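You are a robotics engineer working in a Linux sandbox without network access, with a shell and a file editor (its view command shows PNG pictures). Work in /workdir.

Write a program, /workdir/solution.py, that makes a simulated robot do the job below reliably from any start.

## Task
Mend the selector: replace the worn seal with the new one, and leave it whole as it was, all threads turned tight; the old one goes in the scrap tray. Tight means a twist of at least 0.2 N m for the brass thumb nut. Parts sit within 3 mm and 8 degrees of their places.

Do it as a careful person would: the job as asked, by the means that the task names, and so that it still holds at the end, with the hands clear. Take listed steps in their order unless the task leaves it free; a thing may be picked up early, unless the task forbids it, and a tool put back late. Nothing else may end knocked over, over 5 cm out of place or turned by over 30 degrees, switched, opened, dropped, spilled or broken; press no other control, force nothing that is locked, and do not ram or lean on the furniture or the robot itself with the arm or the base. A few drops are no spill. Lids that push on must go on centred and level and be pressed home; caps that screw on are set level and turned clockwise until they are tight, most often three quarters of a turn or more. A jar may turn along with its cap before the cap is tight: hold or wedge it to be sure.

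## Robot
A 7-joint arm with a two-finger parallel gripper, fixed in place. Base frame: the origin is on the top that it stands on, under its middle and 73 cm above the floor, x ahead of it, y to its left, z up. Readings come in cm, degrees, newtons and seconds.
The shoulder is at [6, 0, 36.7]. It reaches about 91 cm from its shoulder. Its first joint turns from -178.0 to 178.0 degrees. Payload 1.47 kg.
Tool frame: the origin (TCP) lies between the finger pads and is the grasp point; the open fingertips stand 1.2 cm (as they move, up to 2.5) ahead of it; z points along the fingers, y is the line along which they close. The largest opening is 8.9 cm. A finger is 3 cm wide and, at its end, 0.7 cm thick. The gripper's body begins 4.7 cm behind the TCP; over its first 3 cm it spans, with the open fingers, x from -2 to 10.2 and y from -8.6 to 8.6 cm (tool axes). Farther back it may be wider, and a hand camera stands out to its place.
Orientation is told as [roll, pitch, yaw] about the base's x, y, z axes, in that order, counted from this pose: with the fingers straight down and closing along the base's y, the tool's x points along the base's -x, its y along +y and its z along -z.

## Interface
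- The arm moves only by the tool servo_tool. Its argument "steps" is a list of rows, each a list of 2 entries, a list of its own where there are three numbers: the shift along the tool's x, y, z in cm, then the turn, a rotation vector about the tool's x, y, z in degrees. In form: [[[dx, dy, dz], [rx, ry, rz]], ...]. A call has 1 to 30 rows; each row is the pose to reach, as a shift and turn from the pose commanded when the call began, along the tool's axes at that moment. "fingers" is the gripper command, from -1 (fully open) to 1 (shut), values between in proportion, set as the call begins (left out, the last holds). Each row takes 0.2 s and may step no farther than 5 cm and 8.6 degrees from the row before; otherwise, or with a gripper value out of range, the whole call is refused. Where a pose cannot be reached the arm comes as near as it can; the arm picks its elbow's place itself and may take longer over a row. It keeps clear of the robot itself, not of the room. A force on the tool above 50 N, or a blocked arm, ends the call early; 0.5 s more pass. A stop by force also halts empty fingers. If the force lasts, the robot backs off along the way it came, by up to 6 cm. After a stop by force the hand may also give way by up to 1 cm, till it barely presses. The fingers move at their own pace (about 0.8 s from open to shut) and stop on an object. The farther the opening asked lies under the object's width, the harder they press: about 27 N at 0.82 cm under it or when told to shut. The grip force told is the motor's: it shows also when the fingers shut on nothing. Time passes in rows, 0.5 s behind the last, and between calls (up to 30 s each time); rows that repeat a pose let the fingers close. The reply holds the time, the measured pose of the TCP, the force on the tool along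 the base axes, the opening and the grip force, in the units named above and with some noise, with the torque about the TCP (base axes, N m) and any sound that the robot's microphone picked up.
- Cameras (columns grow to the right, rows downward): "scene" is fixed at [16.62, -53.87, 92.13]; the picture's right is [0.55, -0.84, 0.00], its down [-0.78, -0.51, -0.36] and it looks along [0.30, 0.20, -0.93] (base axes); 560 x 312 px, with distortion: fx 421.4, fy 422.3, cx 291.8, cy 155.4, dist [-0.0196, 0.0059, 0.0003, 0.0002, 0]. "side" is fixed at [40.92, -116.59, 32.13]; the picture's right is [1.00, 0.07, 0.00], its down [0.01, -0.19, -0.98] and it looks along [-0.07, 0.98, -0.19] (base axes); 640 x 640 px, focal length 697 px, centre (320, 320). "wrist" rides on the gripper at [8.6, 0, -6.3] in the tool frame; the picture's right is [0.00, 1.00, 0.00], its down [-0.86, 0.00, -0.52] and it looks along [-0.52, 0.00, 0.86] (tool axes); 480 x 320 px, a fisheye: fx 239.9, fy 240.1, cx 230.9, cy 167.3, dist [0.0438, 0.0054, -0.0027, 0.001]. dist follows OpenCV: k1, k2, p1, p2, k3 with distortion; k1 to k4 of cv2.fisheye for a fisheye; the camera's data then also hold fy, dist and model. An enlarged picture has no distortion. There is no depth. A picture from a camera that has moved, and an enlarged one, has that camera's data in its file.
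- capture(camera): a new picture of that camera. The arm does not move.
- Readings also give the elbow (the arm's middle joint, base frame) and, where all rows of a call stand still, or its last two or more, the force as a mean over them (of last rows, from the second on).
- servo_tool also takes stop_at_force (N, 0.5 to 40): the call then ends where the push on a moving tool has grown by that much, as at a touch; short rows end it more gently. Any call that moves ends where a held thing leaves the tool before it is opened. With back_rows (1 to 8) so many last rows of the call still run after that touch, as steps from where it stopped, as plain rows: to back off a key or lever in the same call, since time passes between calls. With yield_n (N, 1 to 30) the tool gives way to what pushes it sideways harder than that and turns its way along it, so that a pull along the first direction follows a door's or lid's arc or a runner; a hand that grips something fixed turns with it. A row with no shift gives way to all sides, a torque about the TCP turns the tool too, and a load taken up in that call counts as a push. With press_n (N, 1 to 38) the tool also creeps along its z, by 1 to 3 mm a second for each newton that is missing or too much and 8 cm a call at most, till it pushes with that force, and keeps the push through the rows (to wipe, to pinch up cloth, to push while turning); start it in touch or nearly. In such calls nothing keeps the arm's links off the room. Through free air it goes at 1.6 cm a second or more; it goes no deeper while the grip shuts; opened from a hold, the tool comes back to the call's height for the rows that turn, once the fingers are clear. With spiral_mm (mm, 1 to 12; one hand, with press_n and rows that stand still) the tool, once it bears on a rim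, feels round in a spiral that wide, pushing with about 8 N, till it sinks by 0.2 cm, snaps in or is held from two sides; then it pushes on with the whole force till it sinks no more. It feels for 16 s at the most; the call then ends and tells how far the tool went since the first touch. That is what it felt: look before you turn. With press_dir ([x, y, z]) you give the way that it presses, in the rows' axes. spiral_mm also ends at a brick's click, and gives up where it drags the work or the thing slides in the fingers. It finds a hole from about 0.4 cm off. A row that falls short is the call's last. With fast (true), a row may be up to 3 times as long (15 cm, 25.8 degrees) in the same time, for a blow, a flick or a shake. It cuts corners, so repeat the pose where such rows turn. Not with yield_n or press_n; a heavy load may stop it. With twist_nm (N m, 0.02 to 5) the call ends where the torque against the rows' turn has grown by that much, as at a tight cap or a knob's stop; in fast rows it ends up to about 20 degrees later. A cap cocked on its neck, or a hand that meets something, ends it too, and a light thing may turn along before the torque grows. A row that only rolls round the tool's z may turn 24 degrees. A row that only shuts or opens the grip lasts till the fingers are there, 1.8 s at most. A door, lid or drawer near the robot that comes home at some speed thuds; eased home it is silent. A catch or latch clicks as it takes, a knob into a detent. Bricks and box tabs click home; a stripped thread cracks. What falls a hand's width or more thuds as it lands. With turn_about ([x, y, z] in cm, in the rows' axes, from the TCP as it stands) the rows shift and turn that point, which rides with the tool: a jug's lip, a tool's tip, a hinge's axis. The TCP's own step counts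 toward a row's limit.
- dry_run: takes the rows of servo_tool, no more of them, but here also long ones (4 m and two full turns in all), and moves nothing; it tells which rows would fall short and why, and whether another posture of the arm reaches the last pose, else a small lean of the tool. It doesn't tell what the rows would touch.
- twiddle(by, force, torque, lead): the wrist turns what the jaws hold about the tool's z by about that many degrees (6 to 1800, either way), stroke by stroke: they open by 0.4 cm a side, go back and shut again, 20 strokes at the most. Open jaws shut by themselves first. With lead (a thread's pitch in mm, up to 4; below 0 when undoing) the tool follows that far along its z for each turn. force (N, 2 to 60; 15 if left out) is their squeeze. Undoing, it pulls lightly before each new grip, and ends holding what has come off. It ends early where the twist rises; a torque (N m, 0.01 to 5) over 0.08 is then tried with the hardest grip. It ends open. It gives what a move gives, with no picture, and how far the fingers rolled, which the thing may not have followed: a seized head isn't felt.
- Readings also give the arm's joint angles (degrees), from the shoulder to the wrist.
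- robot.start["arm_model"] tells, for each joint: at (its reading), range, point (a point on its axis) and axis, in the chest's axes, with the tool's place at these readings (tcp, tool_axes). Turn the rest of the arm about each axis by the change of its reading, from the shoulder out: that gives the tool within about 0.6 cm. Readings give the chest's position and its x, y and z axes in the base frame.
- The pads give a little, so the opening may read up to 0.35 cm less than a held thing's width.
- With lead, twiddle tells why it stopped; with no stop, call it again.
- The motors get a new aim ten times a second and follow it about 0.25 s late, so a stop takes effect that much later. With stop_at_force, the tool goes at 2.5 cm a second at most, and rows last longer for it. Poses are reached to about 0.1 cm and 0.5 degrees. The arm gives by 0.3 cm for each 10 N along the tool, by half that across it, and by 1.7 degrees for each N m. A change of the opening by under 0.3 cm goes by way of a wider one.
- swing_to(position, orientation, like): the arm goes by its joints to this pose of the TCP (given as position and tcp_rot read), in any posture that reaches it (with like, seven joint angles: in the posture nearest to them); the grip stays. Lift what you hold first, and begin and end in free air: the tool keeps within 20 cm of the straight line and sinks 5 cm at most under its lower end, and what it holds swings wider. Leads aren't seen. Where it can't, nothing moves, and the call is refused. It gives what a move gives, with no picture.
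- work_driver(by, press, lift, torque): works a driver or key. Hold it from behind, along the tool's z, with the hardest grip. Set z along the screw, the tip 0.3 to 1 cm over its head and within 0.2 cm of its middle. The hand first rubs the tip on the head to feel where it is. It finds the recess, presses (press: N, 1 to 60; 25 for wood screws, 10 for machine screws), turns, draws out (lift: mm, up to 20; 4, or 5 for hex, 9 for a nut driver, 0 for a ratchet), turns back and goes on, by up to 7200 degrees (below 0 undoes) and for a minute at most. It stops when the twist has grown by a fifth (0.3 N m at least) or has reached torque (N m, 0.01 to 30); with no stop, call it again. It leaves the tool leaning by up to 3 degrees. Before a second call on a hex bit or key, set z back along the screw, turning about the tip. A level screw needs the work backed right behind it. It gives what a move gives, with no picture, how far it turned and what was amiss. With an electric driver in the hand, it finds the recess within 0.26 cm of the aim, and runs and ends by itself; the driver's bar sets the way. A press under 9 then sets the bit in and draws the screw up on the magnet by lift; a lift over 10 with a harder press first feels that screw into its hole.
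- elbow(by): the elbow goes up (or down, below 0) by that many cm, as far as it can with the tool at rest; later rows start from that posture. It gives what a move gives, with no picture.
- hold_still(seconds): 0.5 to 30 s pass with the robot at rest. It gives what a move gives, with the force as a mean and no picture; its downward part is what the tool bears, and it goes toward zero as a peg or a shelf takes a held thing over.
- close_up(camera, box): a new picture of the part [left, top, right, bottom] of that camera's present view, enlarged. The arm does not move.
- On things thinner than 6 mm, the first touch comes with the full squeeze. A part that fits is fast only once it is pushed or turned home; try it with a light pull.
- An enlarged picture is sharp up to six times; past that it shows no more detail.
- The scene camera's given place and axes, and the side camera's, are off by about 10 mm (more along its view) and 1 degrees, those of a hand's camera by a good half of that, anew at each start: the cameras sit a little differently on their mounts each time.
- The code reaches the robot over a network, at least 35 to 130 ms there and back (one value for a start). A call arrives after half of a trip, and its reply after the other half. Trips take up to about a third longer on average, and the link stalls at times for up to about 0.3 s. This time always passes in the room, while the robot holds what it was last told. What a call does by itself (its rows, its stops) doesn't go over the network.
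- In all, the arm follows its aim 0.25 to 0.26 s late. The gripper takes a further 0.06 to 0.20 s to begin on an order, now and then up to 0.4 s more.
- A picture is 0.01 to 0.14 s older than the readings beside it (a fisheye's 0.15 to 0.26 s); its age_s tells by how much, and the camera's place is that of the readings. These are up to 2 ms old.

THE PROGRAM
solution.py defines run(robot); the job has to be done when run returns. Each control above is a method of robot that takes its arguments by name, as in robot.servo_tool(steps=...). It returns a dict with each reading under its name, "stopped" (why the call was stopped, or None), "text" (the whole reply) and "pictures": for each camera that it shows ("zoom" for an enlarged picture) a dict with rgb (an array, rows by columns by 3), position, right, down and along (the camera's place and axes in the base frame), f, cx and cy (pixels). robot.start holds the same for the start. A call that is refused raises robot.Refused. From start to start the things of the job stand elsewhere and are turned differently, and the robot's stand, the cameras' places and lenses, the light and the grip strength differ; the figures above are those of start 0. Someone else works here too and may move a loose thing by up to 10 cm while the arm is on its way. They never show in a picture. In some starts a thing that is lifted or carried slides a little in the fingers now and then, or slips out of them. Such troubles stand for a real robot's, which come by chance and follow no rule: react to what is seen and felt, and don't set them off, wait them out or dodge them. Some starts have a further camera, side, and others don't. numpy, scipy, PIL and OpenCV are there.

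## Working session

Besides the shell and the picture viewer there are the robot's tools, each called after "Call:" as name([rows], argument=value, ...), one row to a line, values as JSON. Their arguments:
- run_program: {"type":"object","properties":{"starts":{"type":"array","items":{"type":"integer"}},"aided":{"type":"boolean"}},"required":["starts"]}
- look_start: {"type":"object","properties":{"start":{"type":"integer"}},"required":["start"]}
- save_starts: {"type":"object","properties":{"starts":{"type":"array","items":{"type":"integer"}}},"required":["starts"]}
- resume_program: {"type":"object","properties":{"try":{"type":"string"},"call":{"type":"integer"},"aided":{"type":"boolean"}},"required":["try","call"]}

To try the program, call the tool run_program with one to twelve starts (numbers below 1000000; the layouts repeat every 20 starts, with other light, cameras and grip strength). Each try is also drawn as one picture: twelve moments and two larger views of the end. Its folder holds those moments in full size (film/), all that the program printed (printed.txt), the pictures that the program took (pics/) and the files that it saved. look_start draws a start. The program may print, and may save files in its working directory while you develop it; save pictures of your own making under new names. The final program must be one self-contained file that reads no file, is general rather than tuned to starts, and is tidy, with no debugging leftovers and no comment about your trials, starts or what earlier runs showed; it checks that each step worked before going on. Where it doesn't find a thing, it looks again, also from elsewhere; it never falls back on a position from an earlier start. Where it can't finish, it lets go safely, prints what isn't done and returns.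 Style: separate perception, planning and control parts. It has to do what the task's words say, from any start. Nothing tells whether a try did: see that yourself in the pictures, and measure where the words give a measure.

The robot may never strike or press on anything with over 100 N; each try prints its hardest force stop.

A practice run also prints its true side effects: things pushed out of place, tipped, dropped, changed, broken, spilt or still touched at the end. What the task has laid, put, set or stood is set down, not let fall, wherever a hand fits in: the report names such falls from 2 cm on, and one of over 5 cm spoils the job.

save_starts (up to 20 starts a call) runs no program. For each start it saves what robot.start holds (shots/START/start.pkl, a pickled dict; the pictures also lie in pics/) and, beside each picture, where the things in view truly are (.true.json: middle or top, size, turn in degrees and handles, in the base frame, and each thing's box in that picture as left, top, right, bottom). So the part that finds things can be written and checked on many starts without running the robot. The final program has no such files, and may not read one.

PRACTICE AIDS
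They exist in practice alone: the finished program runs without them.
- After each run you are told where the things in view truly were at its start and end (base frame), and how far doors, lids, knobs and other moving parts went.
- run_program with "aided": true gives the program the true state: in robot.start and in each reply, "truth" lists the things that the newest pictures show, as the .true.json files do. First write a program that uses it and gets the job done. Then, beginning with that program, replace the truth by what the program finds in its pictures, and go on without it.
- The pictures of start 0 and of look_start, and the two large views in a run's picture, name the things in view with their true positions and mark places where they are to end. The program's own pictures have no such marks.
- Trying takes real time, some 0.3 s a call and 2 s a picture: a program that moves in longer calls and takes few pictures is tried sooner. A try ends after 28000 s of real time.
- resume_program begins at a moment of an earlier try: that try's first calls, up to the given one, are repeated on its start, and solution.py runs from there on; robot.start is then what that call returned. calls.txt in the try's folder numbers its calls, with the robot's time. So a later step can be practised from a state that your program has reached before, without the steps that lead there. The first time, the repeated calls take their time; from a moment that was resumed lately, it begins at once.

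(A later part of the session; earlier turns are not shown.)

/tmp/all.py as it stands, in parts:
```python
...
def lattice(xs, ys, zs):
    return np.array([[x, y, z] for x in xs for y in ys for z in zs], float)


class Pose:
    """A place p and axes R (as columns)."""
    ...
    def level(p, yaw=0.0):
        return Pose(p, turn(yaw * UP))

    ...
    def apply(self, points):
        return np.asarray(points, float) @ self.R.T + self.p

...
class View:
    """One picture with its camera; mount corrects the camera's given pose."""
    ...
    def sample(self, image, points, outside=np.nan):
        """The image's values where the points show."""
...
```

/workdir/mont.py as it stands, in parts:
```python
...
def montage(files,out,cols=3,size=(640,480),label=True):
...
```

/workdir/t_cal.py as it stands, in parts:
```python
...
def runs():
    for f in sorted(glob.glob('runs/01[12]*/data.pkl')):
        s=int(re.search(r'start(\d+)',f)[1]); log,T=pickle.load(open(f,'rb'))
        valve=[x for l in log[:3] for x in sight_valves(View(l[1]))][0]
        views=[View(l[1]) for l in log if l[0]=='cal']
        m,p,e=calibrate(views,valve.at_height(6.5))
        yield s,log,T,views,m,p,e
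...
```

```bash
cd /workdir && cat src/c_fit.py src/e_hand.py src/g_control.py
```

```text
def disc(diameter):
    size = 2 * int(diameter / 2) + 1
    return cv2.getStructuringElement(cv2.MORPH_ELLIPSE, (size, size))


def dark_marks(view, width):
    """How much darker than its surroundings (0 to 1) each pixel of a narrow mark is."""
    return 1 - view.grey / (cv2.morphologyEx(view.grey, cv2.MORPH_CLOSE, disc(width)) + 1)


def outline(view, mask, point, radius, count=120):
    """Rim pixels of the mask's largest patch near a point, or None."""
    scale, middle = view.scale_at(point), view.project(point)
    mask = cv2.morphologyEx(mask.astype(np.uint8), cv2.MORPH_CLOSE, disc(0.15 * scale))
    mask = cv2.morphologyEx(ndimage.binary_fill_holes(mask).astype(np.uint8), cv2.MORPH_OPEN,
                            disc(0.25 * scale))
    rims = [rim[:, 0] for rim in cv2.findContours(mask, cv2.RETR_EXTERNAL, cv2.CHAIN_APPROX_NONE)[0]
            if cv2.contourArea(rim) > 1.2 * scale ** 2]
    rims = [rim for rim in rims if np.linalg.norm(rim.mean(axis=0) - middle) < radius * scale]
    if not rims:
        return None
    rim = max(rims, key=cv2.contourArea)
    rim = rim[view.inside(rim, 2)]
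    return rim[np.linspace(0, len(rim) - 1, count).astype(int)].astype(float) if len(rim) > 30 else None


COMPASS = ring(1.0, [0], 90)[:, :2]


def outside_of(view, pixels, solids):
    """How far (cm) the pixels lie outside the silhouette of convex solids, given by their corners."""
    reach = pixels @ COMPASS.T
    gaps = [(reach - (view.project(solid) @ COMPASS.T).max(axis=0)).max(axis=1) for solid in solids]
    return np.min(gaps, axis=0) / view.scale_at(solids[0].mean(axis=0))


def fit_pose(errors, guess, shifts, turns, tolerance=0.02):
    """Shifts and turns a pose along the given directions till errors(pose) are least."""
    shifts, turns = np.reshape(shifts, (-1, 3)), np.reshape(turns, (-1, 3))

    def pose(x):
        turned = guess.turned(np.degrees(x[len(shifts):] - 1) @ turns, guess.apply(UP))
        return turned.shifted((x[:len(shifts)] - 1) @ shifts)

    x = np.ones(len(shifts) + len(turns))
    for scale in (8 * tolerance, tolerance):
        x = least_squares(lambda x: errors(pose(x)), x, loss="cauchy", f_scale=scale, diff_step=1e-3,
                          xtol=2e-4, ftol=1e-4, max_nfev=25).x
    return pose(x)


PORTS = ring(PORT_CIRCLE, [STATOR_HEIGHT], 6)


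def port_bores(view, point):
    """Pixels of the stator's six port bores, counterclockwise as seen, or None."""
    scale = view.scale_at(point)
    depth = dark_marks(view, 0.32 * scale)
    tan = (view.hue > 18) & (view.hue < 62) & (view.saturation > 0.17) & (view.saturation < 0.7)
    around = np.rint(ring(0.19 * scale, [0], 12)[:, :2]).astype(int)
    dots = []
    for pixels in patches(depth > 0.3, least=max(2, 0.008 * scale ** 2)):
        weights = depth[pixels[:, 1], pixels[:, 0]]
        middle = np.average(pixels, axis=0, weights=weights - 0.25)
        rim = np.rint(middle).astype(int) + around
        if np.ptp(pixels, axis=0).max() < 0.3 * scale and view.inside(rim).all():
            if tan[rim[:, 1], rim[:, 0]].mean() > 0.8:
                dots.append((-weights.sum(), *middle))
    dots = np.array(sorted(dots)[:18]).reshape(-1, 3)[:, 1:]
    best, least = None, 0.35 * scale
    for three in combinations(range(len(dots)), 3):
        middle = dots[list(three)].mean(axis=0)
        spokes = dots[list(three)] - middle
        if not 0.75 < np.linalg.norm(spokes, axis=1).max() / (PORT_CIRCLE * scale) < 1.45:
            continue
        gaps = np.linalg.norm((middle - spokes)[:, None] - dots, axis=2)
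        six = set(three) | set(gaps.argmin(axis=1))
        if len(six) == 6 and gaps.min(axis=1).max() < least:
            best, least = dots[list(six)], gaps.min(axis=1).max()
    if best is None:
        return None
    spokes = best - best.mean(axis=0)
    return best[np.argsort(-np.arctan2(spokes[:, 1], spokes[:, 0]))]


def port_errors(view, bores, pose):
    shown = view.project(pose.apply(PORTS))
    gaps = min((np.roll(bores, k, axis=0) - shown for k in range(6)), key=np.linalg.norm)
    return gaps.ravel() / view.scale_at(pose.p)


def calibrate(views, stator):
    """From views of the seated stator: the wrist camera's mount, the stator's pose, the misfit."""
    seen = [(view, port_bores(view, stator.apply(STATOR_HEIGHT * UP))) for view in views]
    seen = [(view, bores) for view, bores in seen if bores is not None]
    if len(seen) < 5:
        return Pose(), stator, np.inf

    def poses(x):
        return Pose(x[:3], turn(x[3:6])), Pose.level(stator.p + [x[6], x[7], 0], stator.yaw + x[8])

    def errors(x):
        mount, pose = poses(x)
        for view in views:
            view.camera = view.given @ mount
        return np.concatenate([port_errors(view, bores, pose) for view, bores in seen] + [0.01 * x[:6]])

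    x = np.zeros(9)
    for scale in (0.3, 0.02):
        x = least_squares(errors, x, loss="cauchy", f_scale=scale).x
    return (*poses(x), float(np.percentile(np.abs(errors(x)), 75)))


# ============================================================================
# Planning
# ============================================================================

FULL_OPENING = 8.9
MAX_SPIN = 150.0


def hand_axes(yaw, lean=(0, 0, 0)):
    """Tool axes for fingers down and turned by yaw, then leant by a rotation vector."""
    return turn(lean) @ turn(yaw * UP) @ np.diag([-1.0, 1.0, -1.0])


def yaw_and_lean(hand):
    lean = turn_between(-UP, hand.axis)
    return heading(-turn(-lean) @ hand.R[:, 0]), lean


def fingertip(opening):
    """How far the fingertips stand ahead of the TCP."""
    return float(np.interp(opening, [0, 1.2, 2.5, 3.2, 4, 5, 6, 7.5, 8.9],
                           [2.44, 2.56, 2.54, 2.52, 2.44, 2.30, 2.13, 1.75, 1.24]))


class Reach:
    """What the arm can reach, from the lengths in its model."""

    def __init__(self, start):
        model = start["arm_model"]
        points, tcp = np.array(model["point"], float), np.array(model["tcp"], float)
        tool_z = np.array(model["axis"][6], float)
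        self.shoulder = np.array(start["chest position"]) + points[1] @ np.array(start["chest axes"])
        self.length = np.linalg.norm(points[3] - points[1]) + np.linalg.norm(points[5] - points[3])
        self.wrist_behind = abs(np.dot(tcp - points[5], tool_z))
        self.wrist_aside = np.linalg.norm(np.cross(tcp - points[5], tool_z))

    def bearing(self, point):
        return heading(point - self.shoulder)

    def spin(self, hand):
        """The hand's turn away from the middle of the last joint's range."""
        return wrap(yaw_and_lean(hand)[0] - self.bearing(hand.p) - 180)

    def hand(self, point, spin=0.0, outward=0.0):
        """The hand at a point, with this spin, its fingers leant away from the robot."""
        bearing = self.bearing(np.asarray(point, float))
        return Pose(point, hand_axes(bearing + 180 + spin, outward * direction(bearing - 90)))

    def slack(self, hand):
        """How much farther the arm could stretch with the hand there."""
        flange = hand.p - self.wrist_behind * hand.axis - self.shoulder
        along = np.dot(flange, hand.axis)
        across = np.linalg.norm(flange - along * hand.axis) - self.wrist_aside
        return self.length - np.hypot(along, across)

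    def allows(self, hand, spin=MAX_SPIN):
        wrist = hand.p - self.wrist_behind * hand.axis
        return (self.slack(hand) > 0.8 and abs(self.spin(hand)) <= spin
                and flat_distance(wrist, self.shoulder) > 17)

    def between(self, start, goal, last_joint):
        """The way from start to goal as a function on 0..1, and the angle that it turns by."""
        (yaw, lean), (_, goal_lean) = yaw_and_lean(start), yaw_and_lean(goal)
        spin = wrap(self.spin(start) + last_joint) - last_joint
        swing = self.spin(goal) - spin + wrap(self.bearing(goal.p) - self.bearing(start.p))

        def pose(t):
            return Pose(start.p + t * (goal.p - start.p),
                        hand_axes(yaw + t * swing, lean + t * (goal_lean - lean)))
        return pose, abs(swing) + np.linalg.norm(goal_lean - lean)


# ============================================================================
# Control
# ============================================================================

class Arm:
    """Moves the hand in the base frame and notices when a held part is gone."""

    def __init__(self, robot, reach):
        self.robot, self.reach = robot, reach
        self.reply = robot.start
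        self.aim = self.hand
        self.holding = False

    @property
    def hand(self):
        rotation = Rotation.from_euler("xyz", self.reply["tcp_rot"], degrees=True)
        return Pose(self.reply["position"], rotation.as_matrix() @ hand_axes(0))

    @property
    def opening(self):
        return self.reply["finger_gap"]

    @property
    def last_joint(self):
        return self.reply["joint angles"][6]

    @property
    def force(self):
        return np.array(self.reply.get("mean force", self.reply["wrist_force"]), float)

    def _servo(self, rows, **options):
        """Runs rows; tells whether all of them were reached."""
        self.reply = self.robot.servo_tool(steps=np.asarray(rows, float).tolist(), **options)
        whole = not self.reply["stopped"] and "out of reach" not in self.reply["text"]
        if whole and "press_n" not in options:
            self.aim = self.aim @ Pose(rows[-1][0], turn(rows[-1][1]))
        else:
            self.aim = self.hand
        if self.holding and (self.opening < 0.7 or "left the" in (self.reply["stopped"] or "")):
            self.holding = False
            raise Dropped("the part slipped out of the fingers")
        return whole

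    def follow(self, poses, rest=0, **options):
        """Goes through poses that are a row apart; tells whether it got to the last."""
        poses = list(poses) + [poses[-1]] * rest
        while poses:
            rows = []
            while poses and len(rows) < 30 and (not rows or np.linalg.norm(rows[-1][1]) < 165):
                step = self.aim.inverse() @ poses.pop(0)
                rows.append([step.p, turn_vector(step.R)])
            if not self._servo(rows, **options):
                return False
        return True

    def line(self, goal, step):
        way, angle = self.reach.between(self.aim, goal, self.last_joint)
        count = int(max(np.linalg.norm(goal.p - self.aim.p) / step, angle / 8)) + 1
        return [way(t) for t in np.linspace(0, 1, count + 1)[1:]]

    def fly(self, poses):
        """Follows poses through free air and comes to rest."""
        if not self.follow(poses, rest=2):
            raise Trouble(f"a move fell short ({self.reply['stopped'] or 'out of reach'})")
        # Rows count from the commanded pose, which is not told: keep its estimate near the readings.
        error = self.aim.inverse() @ self.hand
        self.aim = self.aim @ Pose(0.4 * error.p, turn(0.4 * turn_vector(error.R)))

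    def move(self, goal, step=3.0):
        self.fly(self.line(goal, step))

    def rise(self, by, step=1.0):
        self.move(self.aim.shifted(by * UP), step)

    def feel(self, goal, force, step=0.15):
        """Goes straight toward goal till it meets this force; tells whether it did."""
        start = self.aim
        if self.follow(self.line(goal, step), stop_at_force=force):
            return False
        way = unit(goal.p - start.p)
        self.aim = Pose(start.p + way * np.dot(self.hand.p - start.p, way), goal.R)
        return True

    def wait(self, rows=3, **options):
        return self._servo(np.zeros((rows, 2, 3)), **options)

    def open(self, opening=FULL_OPENING):
        self.holding = False
        self.wait(1, fingers=float(np.clip(1 - 2 * opening / FULL_OPENING, -1, 1)))

    def shut(self):
        self.wait(1, fingers=1.0)
        return self.opening

    def screw(self, angle, pitch=THREAD_PITCH, step=23.0, **options):
        """Rolls clockwise by angle along a thread; tells whether it got all the way."""
        count = int(abs(angle) / step) + 1
        rows = [[[0, 0, pitch * a / 360], [0, 0, a]] for a in np.linspace(0, angle, count + 1)[1:]]
        return self._servo(rows, **options)

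    def tug(self):
        """Pulls lightly upward; tells whether what the fingers hold is fast."""
        home = self.aim
        for lift in (0.25, 0.4):
            self.follow([home.shifted(lift * UP)], rest=3)
            if self.force[2] < -2.8:
                self.follow([home])
                return True
        return False

    def twist(self, torque):
        """Turns the thing between the fingers clockwise; tells whether the torque was reached."""
        self.reply = self.robot.twiddle(by=170, force=60, torque=torque, lead=10 * THREAD_PITCH)
        self.aim = self.hand
        return "rose to the torque" in (self.reply["stopped"] or "")


class Eyes:
    """Takes pictures; the wrist camera's come with its corrected pose."""

    def __init__(self, robot, arm):
        self.robot, self.arm = robot, arm
        self.fixed = [name for name in ("scene", "side") if name in robot.start["pictures"]]
        self.finder = View(robot.start["pictures"]["wrist"])
        self.on_hand = arm.hand.inverse() @ self.finder.given
        self.mount = Pose()

    def wide(self, camera="wrist"):
        picture = self.robot.capture(camera=camera)["pictures"][camera]
        return View(picture, self.mount if camera == "wrist" else None)

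    def close(self, point, radius):
        """An enlarged wrist picture of what lies within radius of a point."""
        finder = self.finder
        finder.camera = self.arm.hand @ self.on_hand @ self.mount
        half = np.clip(radius * finder.scale_at(point), 40, 155)
        middle = np.clip(finder.project(point), half, finder.size - half)
        box = [int(edge) for edge in (*(middle - half), *(middle + half))]
        return View(self.robot.close_up(camera="wrist", box=box)["pictures"]["zoom"], self.mount)
```

```bash
cd /workdir && cat dev.py t_cal.py dbg_gather.py mont.py
```

```text
import glob,json,pickle,os,sys
import numpy as np
np.set_printoptions(precision=3,suppress=True,linewidth=200)
def source(): return ''.join(open(f).read() for f in sorted(glob.glob('/workdir/src/*.py')))
open('/tmp/all.py','w').write(source())
exec(compile(source(),'/tmp/all.py','exec'),globals())
from mont import montage
def load(png):
    d=json.load(open(png[:-4]+'.json')); d['rgb']=cv2.imread(png)[...,::-1]; return d
def truth0(s):
    T={}
    for f in glob.glob(f'/workdir/shots/{s}/pics/*.true.json'):
        for x in json.load(open(f))['things']: T[x['name']]=x
    return T
def true_valve(s):
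    v=truth0(s%20)['stator head']; P=Pose.level([0,0,0],v['yaw']); q=P.local(v['centre']); q=np.round(q*2)/2; q[2]=0
    return Pose.level(P.apply(q),v['yaw'])
from dev import *
import re
def runs():
    for f in sorted(glob.glob('runs/01[12]*/data.pkl')):
        s=int(re.search(r'start(\d+)',f)[1]); log,T=pickle.load(open(f,'rb'))
        valve=[x for l in log[:3] for x in sight_valves(View(l[1]))][0]
        views=[View(l[1]) for l in log if l[0]=='cal']
        m,p,e=calibrate(views,valve.at_height(6.5))
        yield s,log,T,views,m,p,e
if __name__=='__main__':
  for s,log,T,views,m,p,e in runs():
    tv=true_valve(s)
    B=[port_bores(v,p.apply(3*UP)) for v in views]
    r=[np.linalg.norm(p.local(v.on_level(b,9.5))[:,:2],axis=1).mean() if b is not None else 0 for v,b in zip(views,B)]
    print(s,m.p,turn_vector(m.R),'err',tv.local(p.p)[:2],round(p.yaw-tv.yaw,2),round(e,4),np.array(r))
import pickle
def run(robot):
    reach=Reach(robot.start); arm=Arm(robot,reach); eyes=Eyes(robot,arm); log=[]
    def keep(tag,v):
        log.append((tag,{**v.raw},(arm.hand.p,arm.hand.R)))
    i0=View.__init__
    def init(s,p,m=None): i0(s,p,m); s.raw=p
    View.__init__=init
    valve=sight_valves(View(robot.start['pictures']['scene']))[0]
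    arm.move(arm.aim.at_height(34)); arm.move(reach.hand(valve.p+30*UP,-120).at_height(32))
    keep('wide',eyes.wide())
    for i in range(2): arm.screw(-120,0); arm.wait(2); v=eyes.wide(); keep('wide',v)
    valve=[x for l in log for x in sight_valves(View(l[1]))][0]
    for spin,back,z in ((130,0,15),(90,5,13),(0,2,20),(-50,7,13),(-90,0,15)):
        h=reach.hand(valve.p+z*UP,spin); arm.move(h.shifted(-back*h.R[:,0]))
        keep('cal',eyes.close(valve.p+9*UP,7.6))
    T={t['name']:t for t in robot.start['truth']}
    s=np.array(T['new seal']['centre'])
    h=reach.hand(s+15*UP,0); arm.move(h); keep('wide',eyes.wide())
    r=robot.capture(camera='wrist'); T={t['name']:t for t in r['truth']}; s=np.array(T['new seal']['centre'])
    keep('seal',eyes.close(s,3)); arm.move(h.shifted(-7*h.R[:,0])); keep('seal',eyes.close(s,3))
    pickle.dump((log,robot.capture(camera='wrist')['truth']),open('data.pkl','wb'))
import sys,glob,cv2,numpy as np
def montage(files,out,cols=3,size=(640,480),label=True):
    ims=[]
    for f in files:
        im=cv2.imread(f) if isinstance(f,str) else f
        s=min(size[0]/im.shape[1],size[1]/im.shape[0])
        im=cv2.resize(im,None,fx=s,fy=s,interpolation=cv2.INTER_CUBIC if s>1 else cv2.INTER_AREA)
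        c=np.zeros((size[1],size[0],3),np.uint8); c[:im.shape[0],:im.shape[1]]=im[:size[1],:size[0]]
        if isinstance(f,str) and label: cv2.putText(c,'/'.join(f.split('/')[-3:]).replace('pics/',''),(4,14),0,.45,(0,255,255),1)
        ims.append(c)
    while len(ims)%cols: ims.append(np.zeros_like(ims[0]))
    cv2.imwrite(out,np.vstack([np.hstack(ims[i:i+cols]) for i in range(0,len(ims),cols)]))
if __name__=='__main__':
    montage(sys.argv[5:],sys.argv[1],int(sys.argv[2]),(int(sys.argv[3]),int(sys.argv[4])))
```

```bash
cd /workdir && python3 mont.py v/m1.png 3 560 420 start0/pics/000_scene.png start0/pics/000_side.png start0/pics/000_wrist.png runs/006_start23/pics/061_zoom.png runs/006_start23/pics/124_zoom.png runs/005_start3/pics/060_zoom.png; ls runs/006_start23/pics runs/007_start23/pics | grep png | tr '\n' ' '; ls runs/011_start2/pics | grep png | tr '\n' ' '; ls runs
```

```text
000_scene.png 000_side.png 000_wrist.png 055_side.png 060_wrist.png 061_zoom.png 068_side.png 119_side.png 123_wrist.png 124_zoom.png 131_side.png 132_side.png 133_zoom.png 135_wrist.png 136_zoom.png 140_wrist.png 141_zoom.png 145_wrist.png 146_side.png 147_zoom.png 154_side.png 157_wrist.png 158_zoom.png 160_wrist.png 161_zoom.png 166_wrist.png 169_side.png 171_side.png 173_side.png 175_side.png 177_scene.png 181_side.png 183_wrist.png 186_wrist.png 187_zoom.png 190_wrist.png 191_zoom.png 193_wrist.png 194_zoom.png 197_side.png 198_zoom.png 200_wrist.png 201_zoom.png 203_wrist.png 204_zoom.png 208_wrist.png 209_zoom.png 215_side.png 218_wrist.png 219_zoom.png 220_side.png 223_wrist.png 224_zoom.png 228_wrist.png 229_zoom.png 234_wrist.png 235_zoom.png 237_side.png 241_side.png 250_side.png 253_side.png 258_side.png 264_side.png 269_side.png 275_side.png 280_side.png 286_side.png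 291_side.png 296_side.png 306_side.png 319_side.png 321_side.png 326_side.png 332_side.png 337_side.png 343_side.png 348_side.png 353_side.png 363_side.png 000_scene.png 000_side.png 000_wrist.png 003_wrist.png 007_wrist.png 010_wrist.png 013_zoom.png 015_zoom.png 018_zoom.png 020_zoom.png 022_zoom.png 025_wrist.png 026_wrist.png 027_zoom.png 029_zoom.png 030_wrist.png 002_start3
003_start3
004_start3
005_start3
006_start23
007_start23
008_start23
009_start23
011_start1
011_start10
011_start15
011_start18
011_start2
011_start4
011_start5
011_start8
012_start10
012_start20
012_start33
012_start36
012_start4
012_start8
```

View /workdir/v/m1.png

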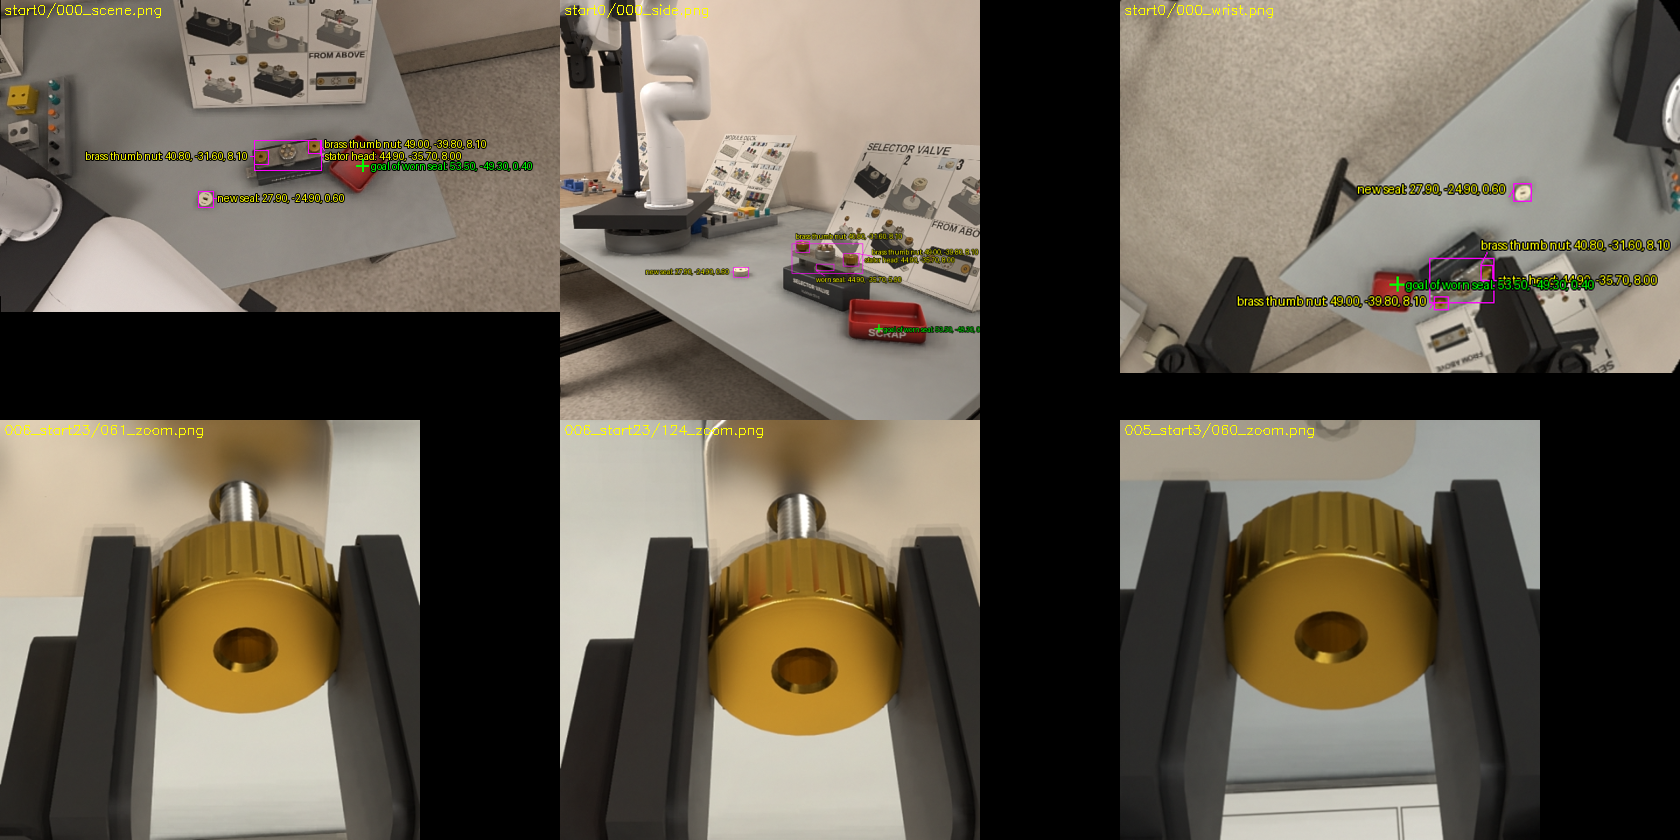

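```bash
cd /workdir && P=runs/007_start23/pics; python3 mont.py v/m1.png 4 440 440 runs/006_start23/pics/158_zoom.png runs/006_start23/pics/161_zoom.png $P/187_zoom.png $P/191_zoom.png $P/201_zoom.png $P/204_zoom.png $P/209_zoom.png $P/219_zoom.png $P/224_zoom.png $P/229_zoom.png $P/235_zoom.png runs/006_start23/pics/136_zoom.png
```

```text
(no output)
```

View /workdir/v/m1.png

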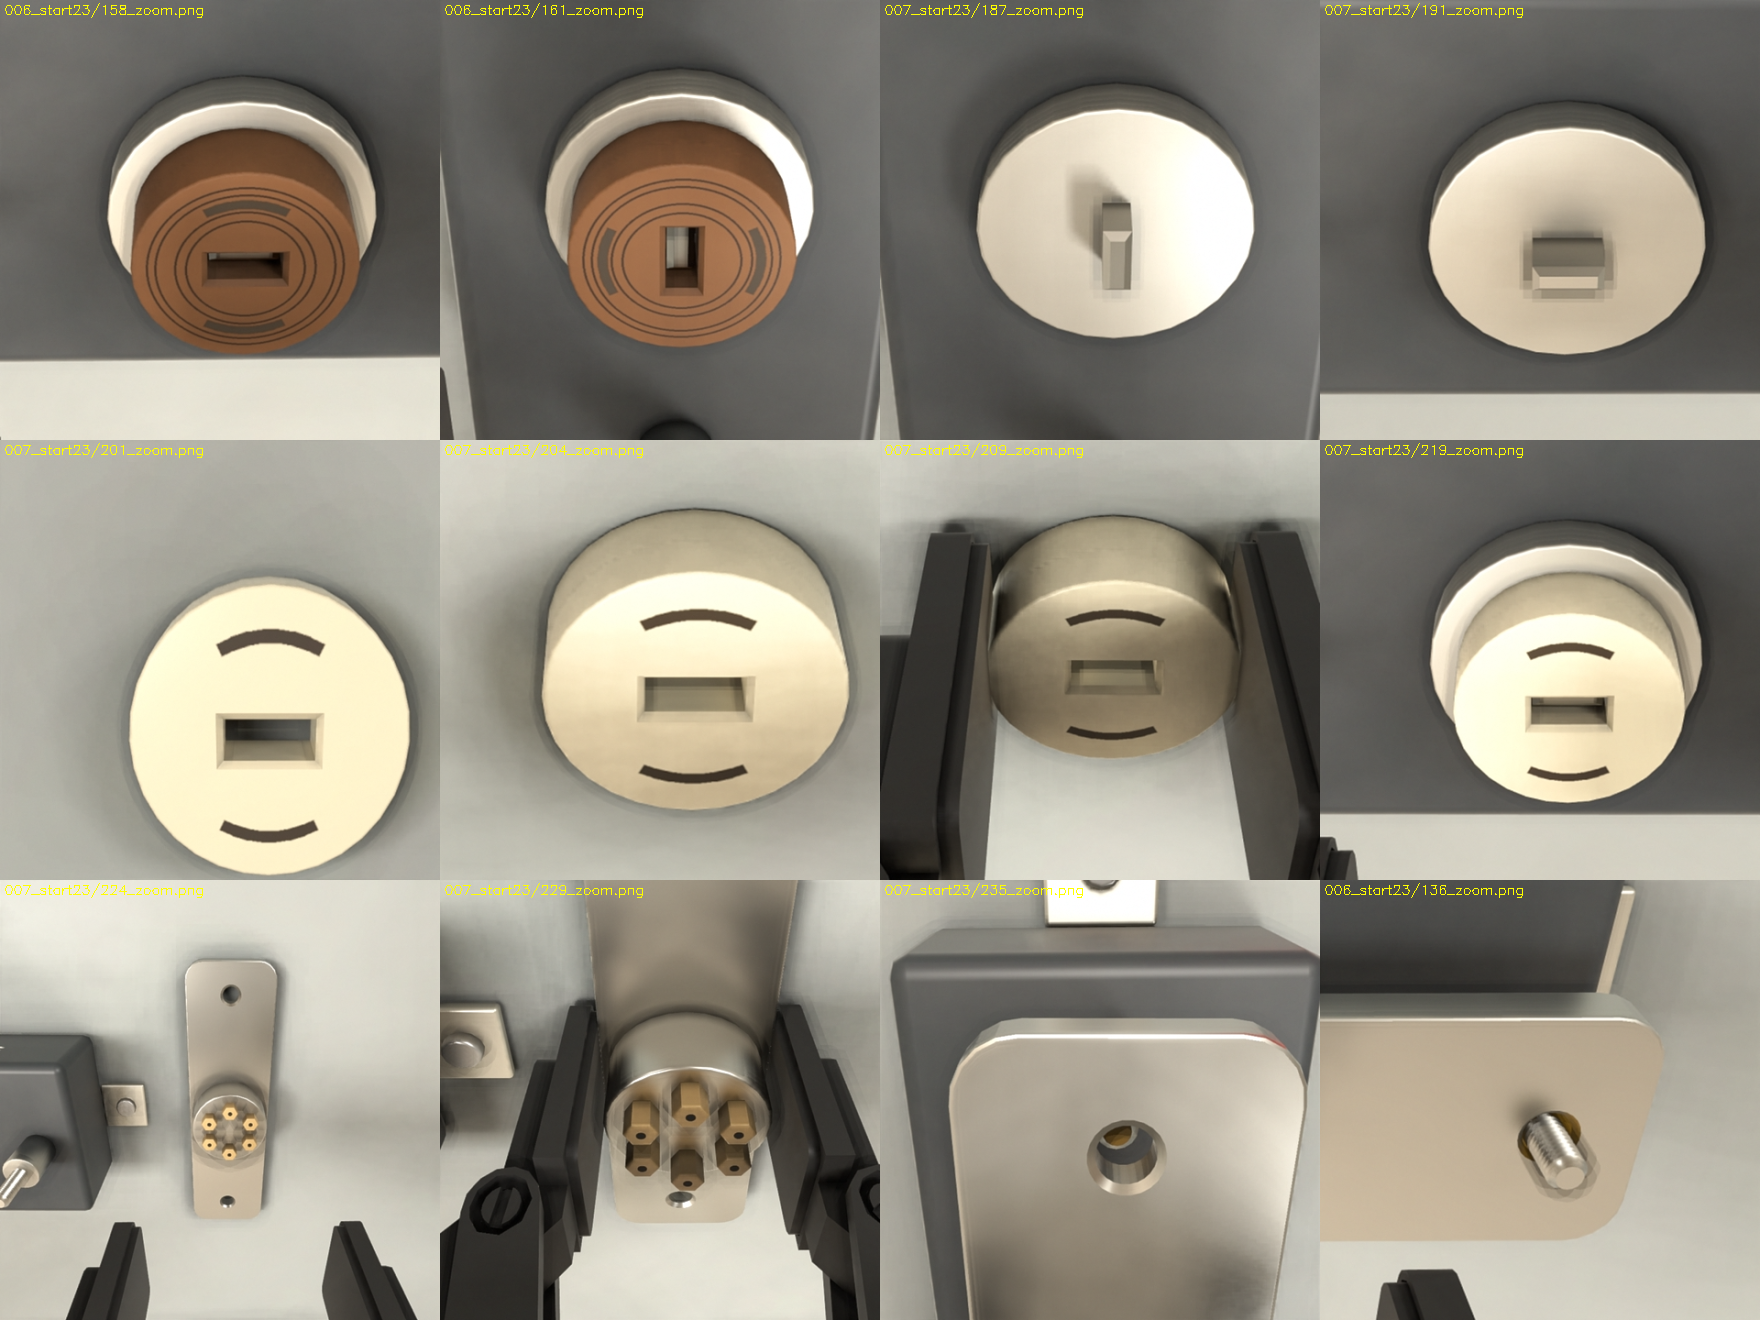

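```bash
cd /workdir && python3 mont.py v/m1.png 4 480 320 $(for r in 011_start2 011_start5 012_start4 012_start8 012_start10 012_start20 012_start33 012_start36; do ls runs/$r/pics/*_wrist.png | sed -n '2p;4p'; done)
```

```text
(no output)
```

View /workdir/v/m1.png

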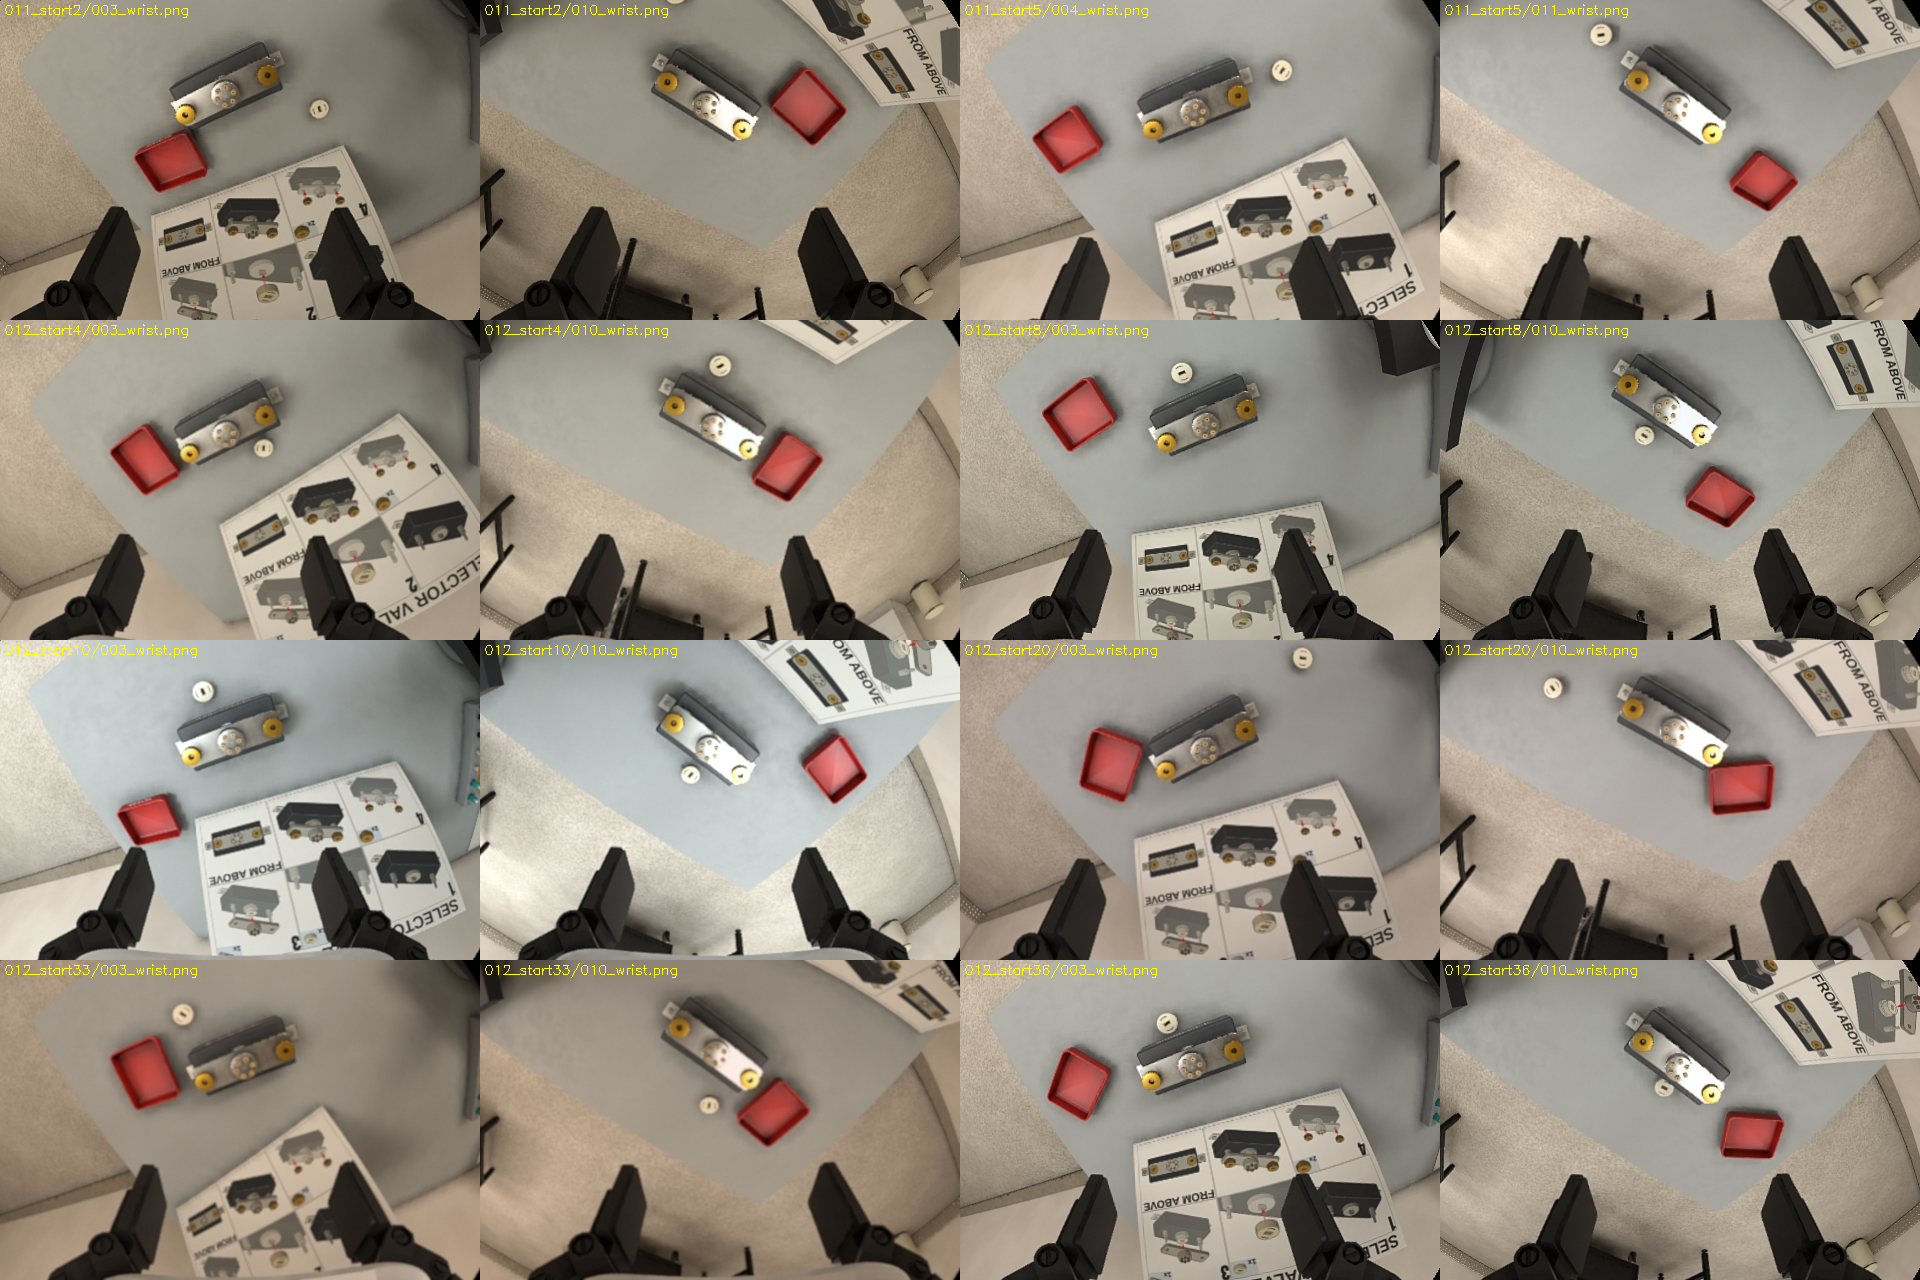

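```bash
cd /workdir && cat > t_col.py <<'E'
from t_cal import *
ims=[]
for s,log,T,views,m,p,e in runs():
    pts=Pose.level(p.p*[1,1,0],p.yaw).apply(lattice(np.linspace(-16,10,14),(-14,-12,-10,10),(0,)))
    o=[]
    for l in log:
        v=View(l[1],m)
        if l[0]=='wide':
            c=np.nanmedian(v.sample(v.smooth,pts),axis=0)
        elif l[0]=='seal': c=np.median(v.smooth[:20].reshape(-1,3),axis=0)
        else: continue
        o.append('%s %3d %.3f %.3f'%(l[0][0],c[1],c[0]/c[1],c[2]/c[1]))
    print(s,' | '.join(o))
    if s in(10,33,20): ims+=[v.rgb[...,::-1].copy() for v in views]
montage(ims,'v/m1.png',5,(380,380))
E
python3 t_col.py
```

```text
2 w 147 1.027 0.910 | w 154 1.026 0.908 | w 147 1.028 0.908 | w 142 1.030 0.908 | s 132 1.029 0.898 | s 146 1.029 0.898
5 w 171 1.013 0.958 | w 175 1.011 0.958 | w 175 1.009 0.956 | w 183 1.005 0.956 | s 169 1.012 0.943 | s 149 1.012 0.946
10 w 191 0.953 0.993 | w 205 0.955 0.994 | w 199 0.952 0.990 | w 166 0.953 0.987 | s 163 0.956 0.991 | s 190 0.957 0.993
20 w 158 1.027 0.967 | w 173 1.026 0.963 | w 171 1.024 0.964 | w 164 1.028 0.968 | s 162 1.026 0.964 | s 163 1.026 0.966
33 w 147 1.063 0.909 | w 151 1.070 0.908 | w 149 1.066 0.908 | w 155 1.066 0.902 | s 134 1.070 0.904 | s 141 1.070 0.908
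36 w 170 1.002 0.960 | w 177 1.002 0.961 | w 163 1.003 0.960 | w 155 1.000 0.959 | s 145 1.002 0.955 | s 133 1.001 0.958
4 w 166 1.015 0.930 | w 164 1.017 0.929 | w 173 1.018 0.932 | w 167 1.016 0.927 | s 152 1.021 0.918 | s 149 1.022 0.917
8 w 166 0.987 0.952 | w 154 0.993 0.955 | w 163 0.989 0.953 | w 150 0.993 0.953 | s 151 0.987 0.950 | s 150 0.987 0.954
```

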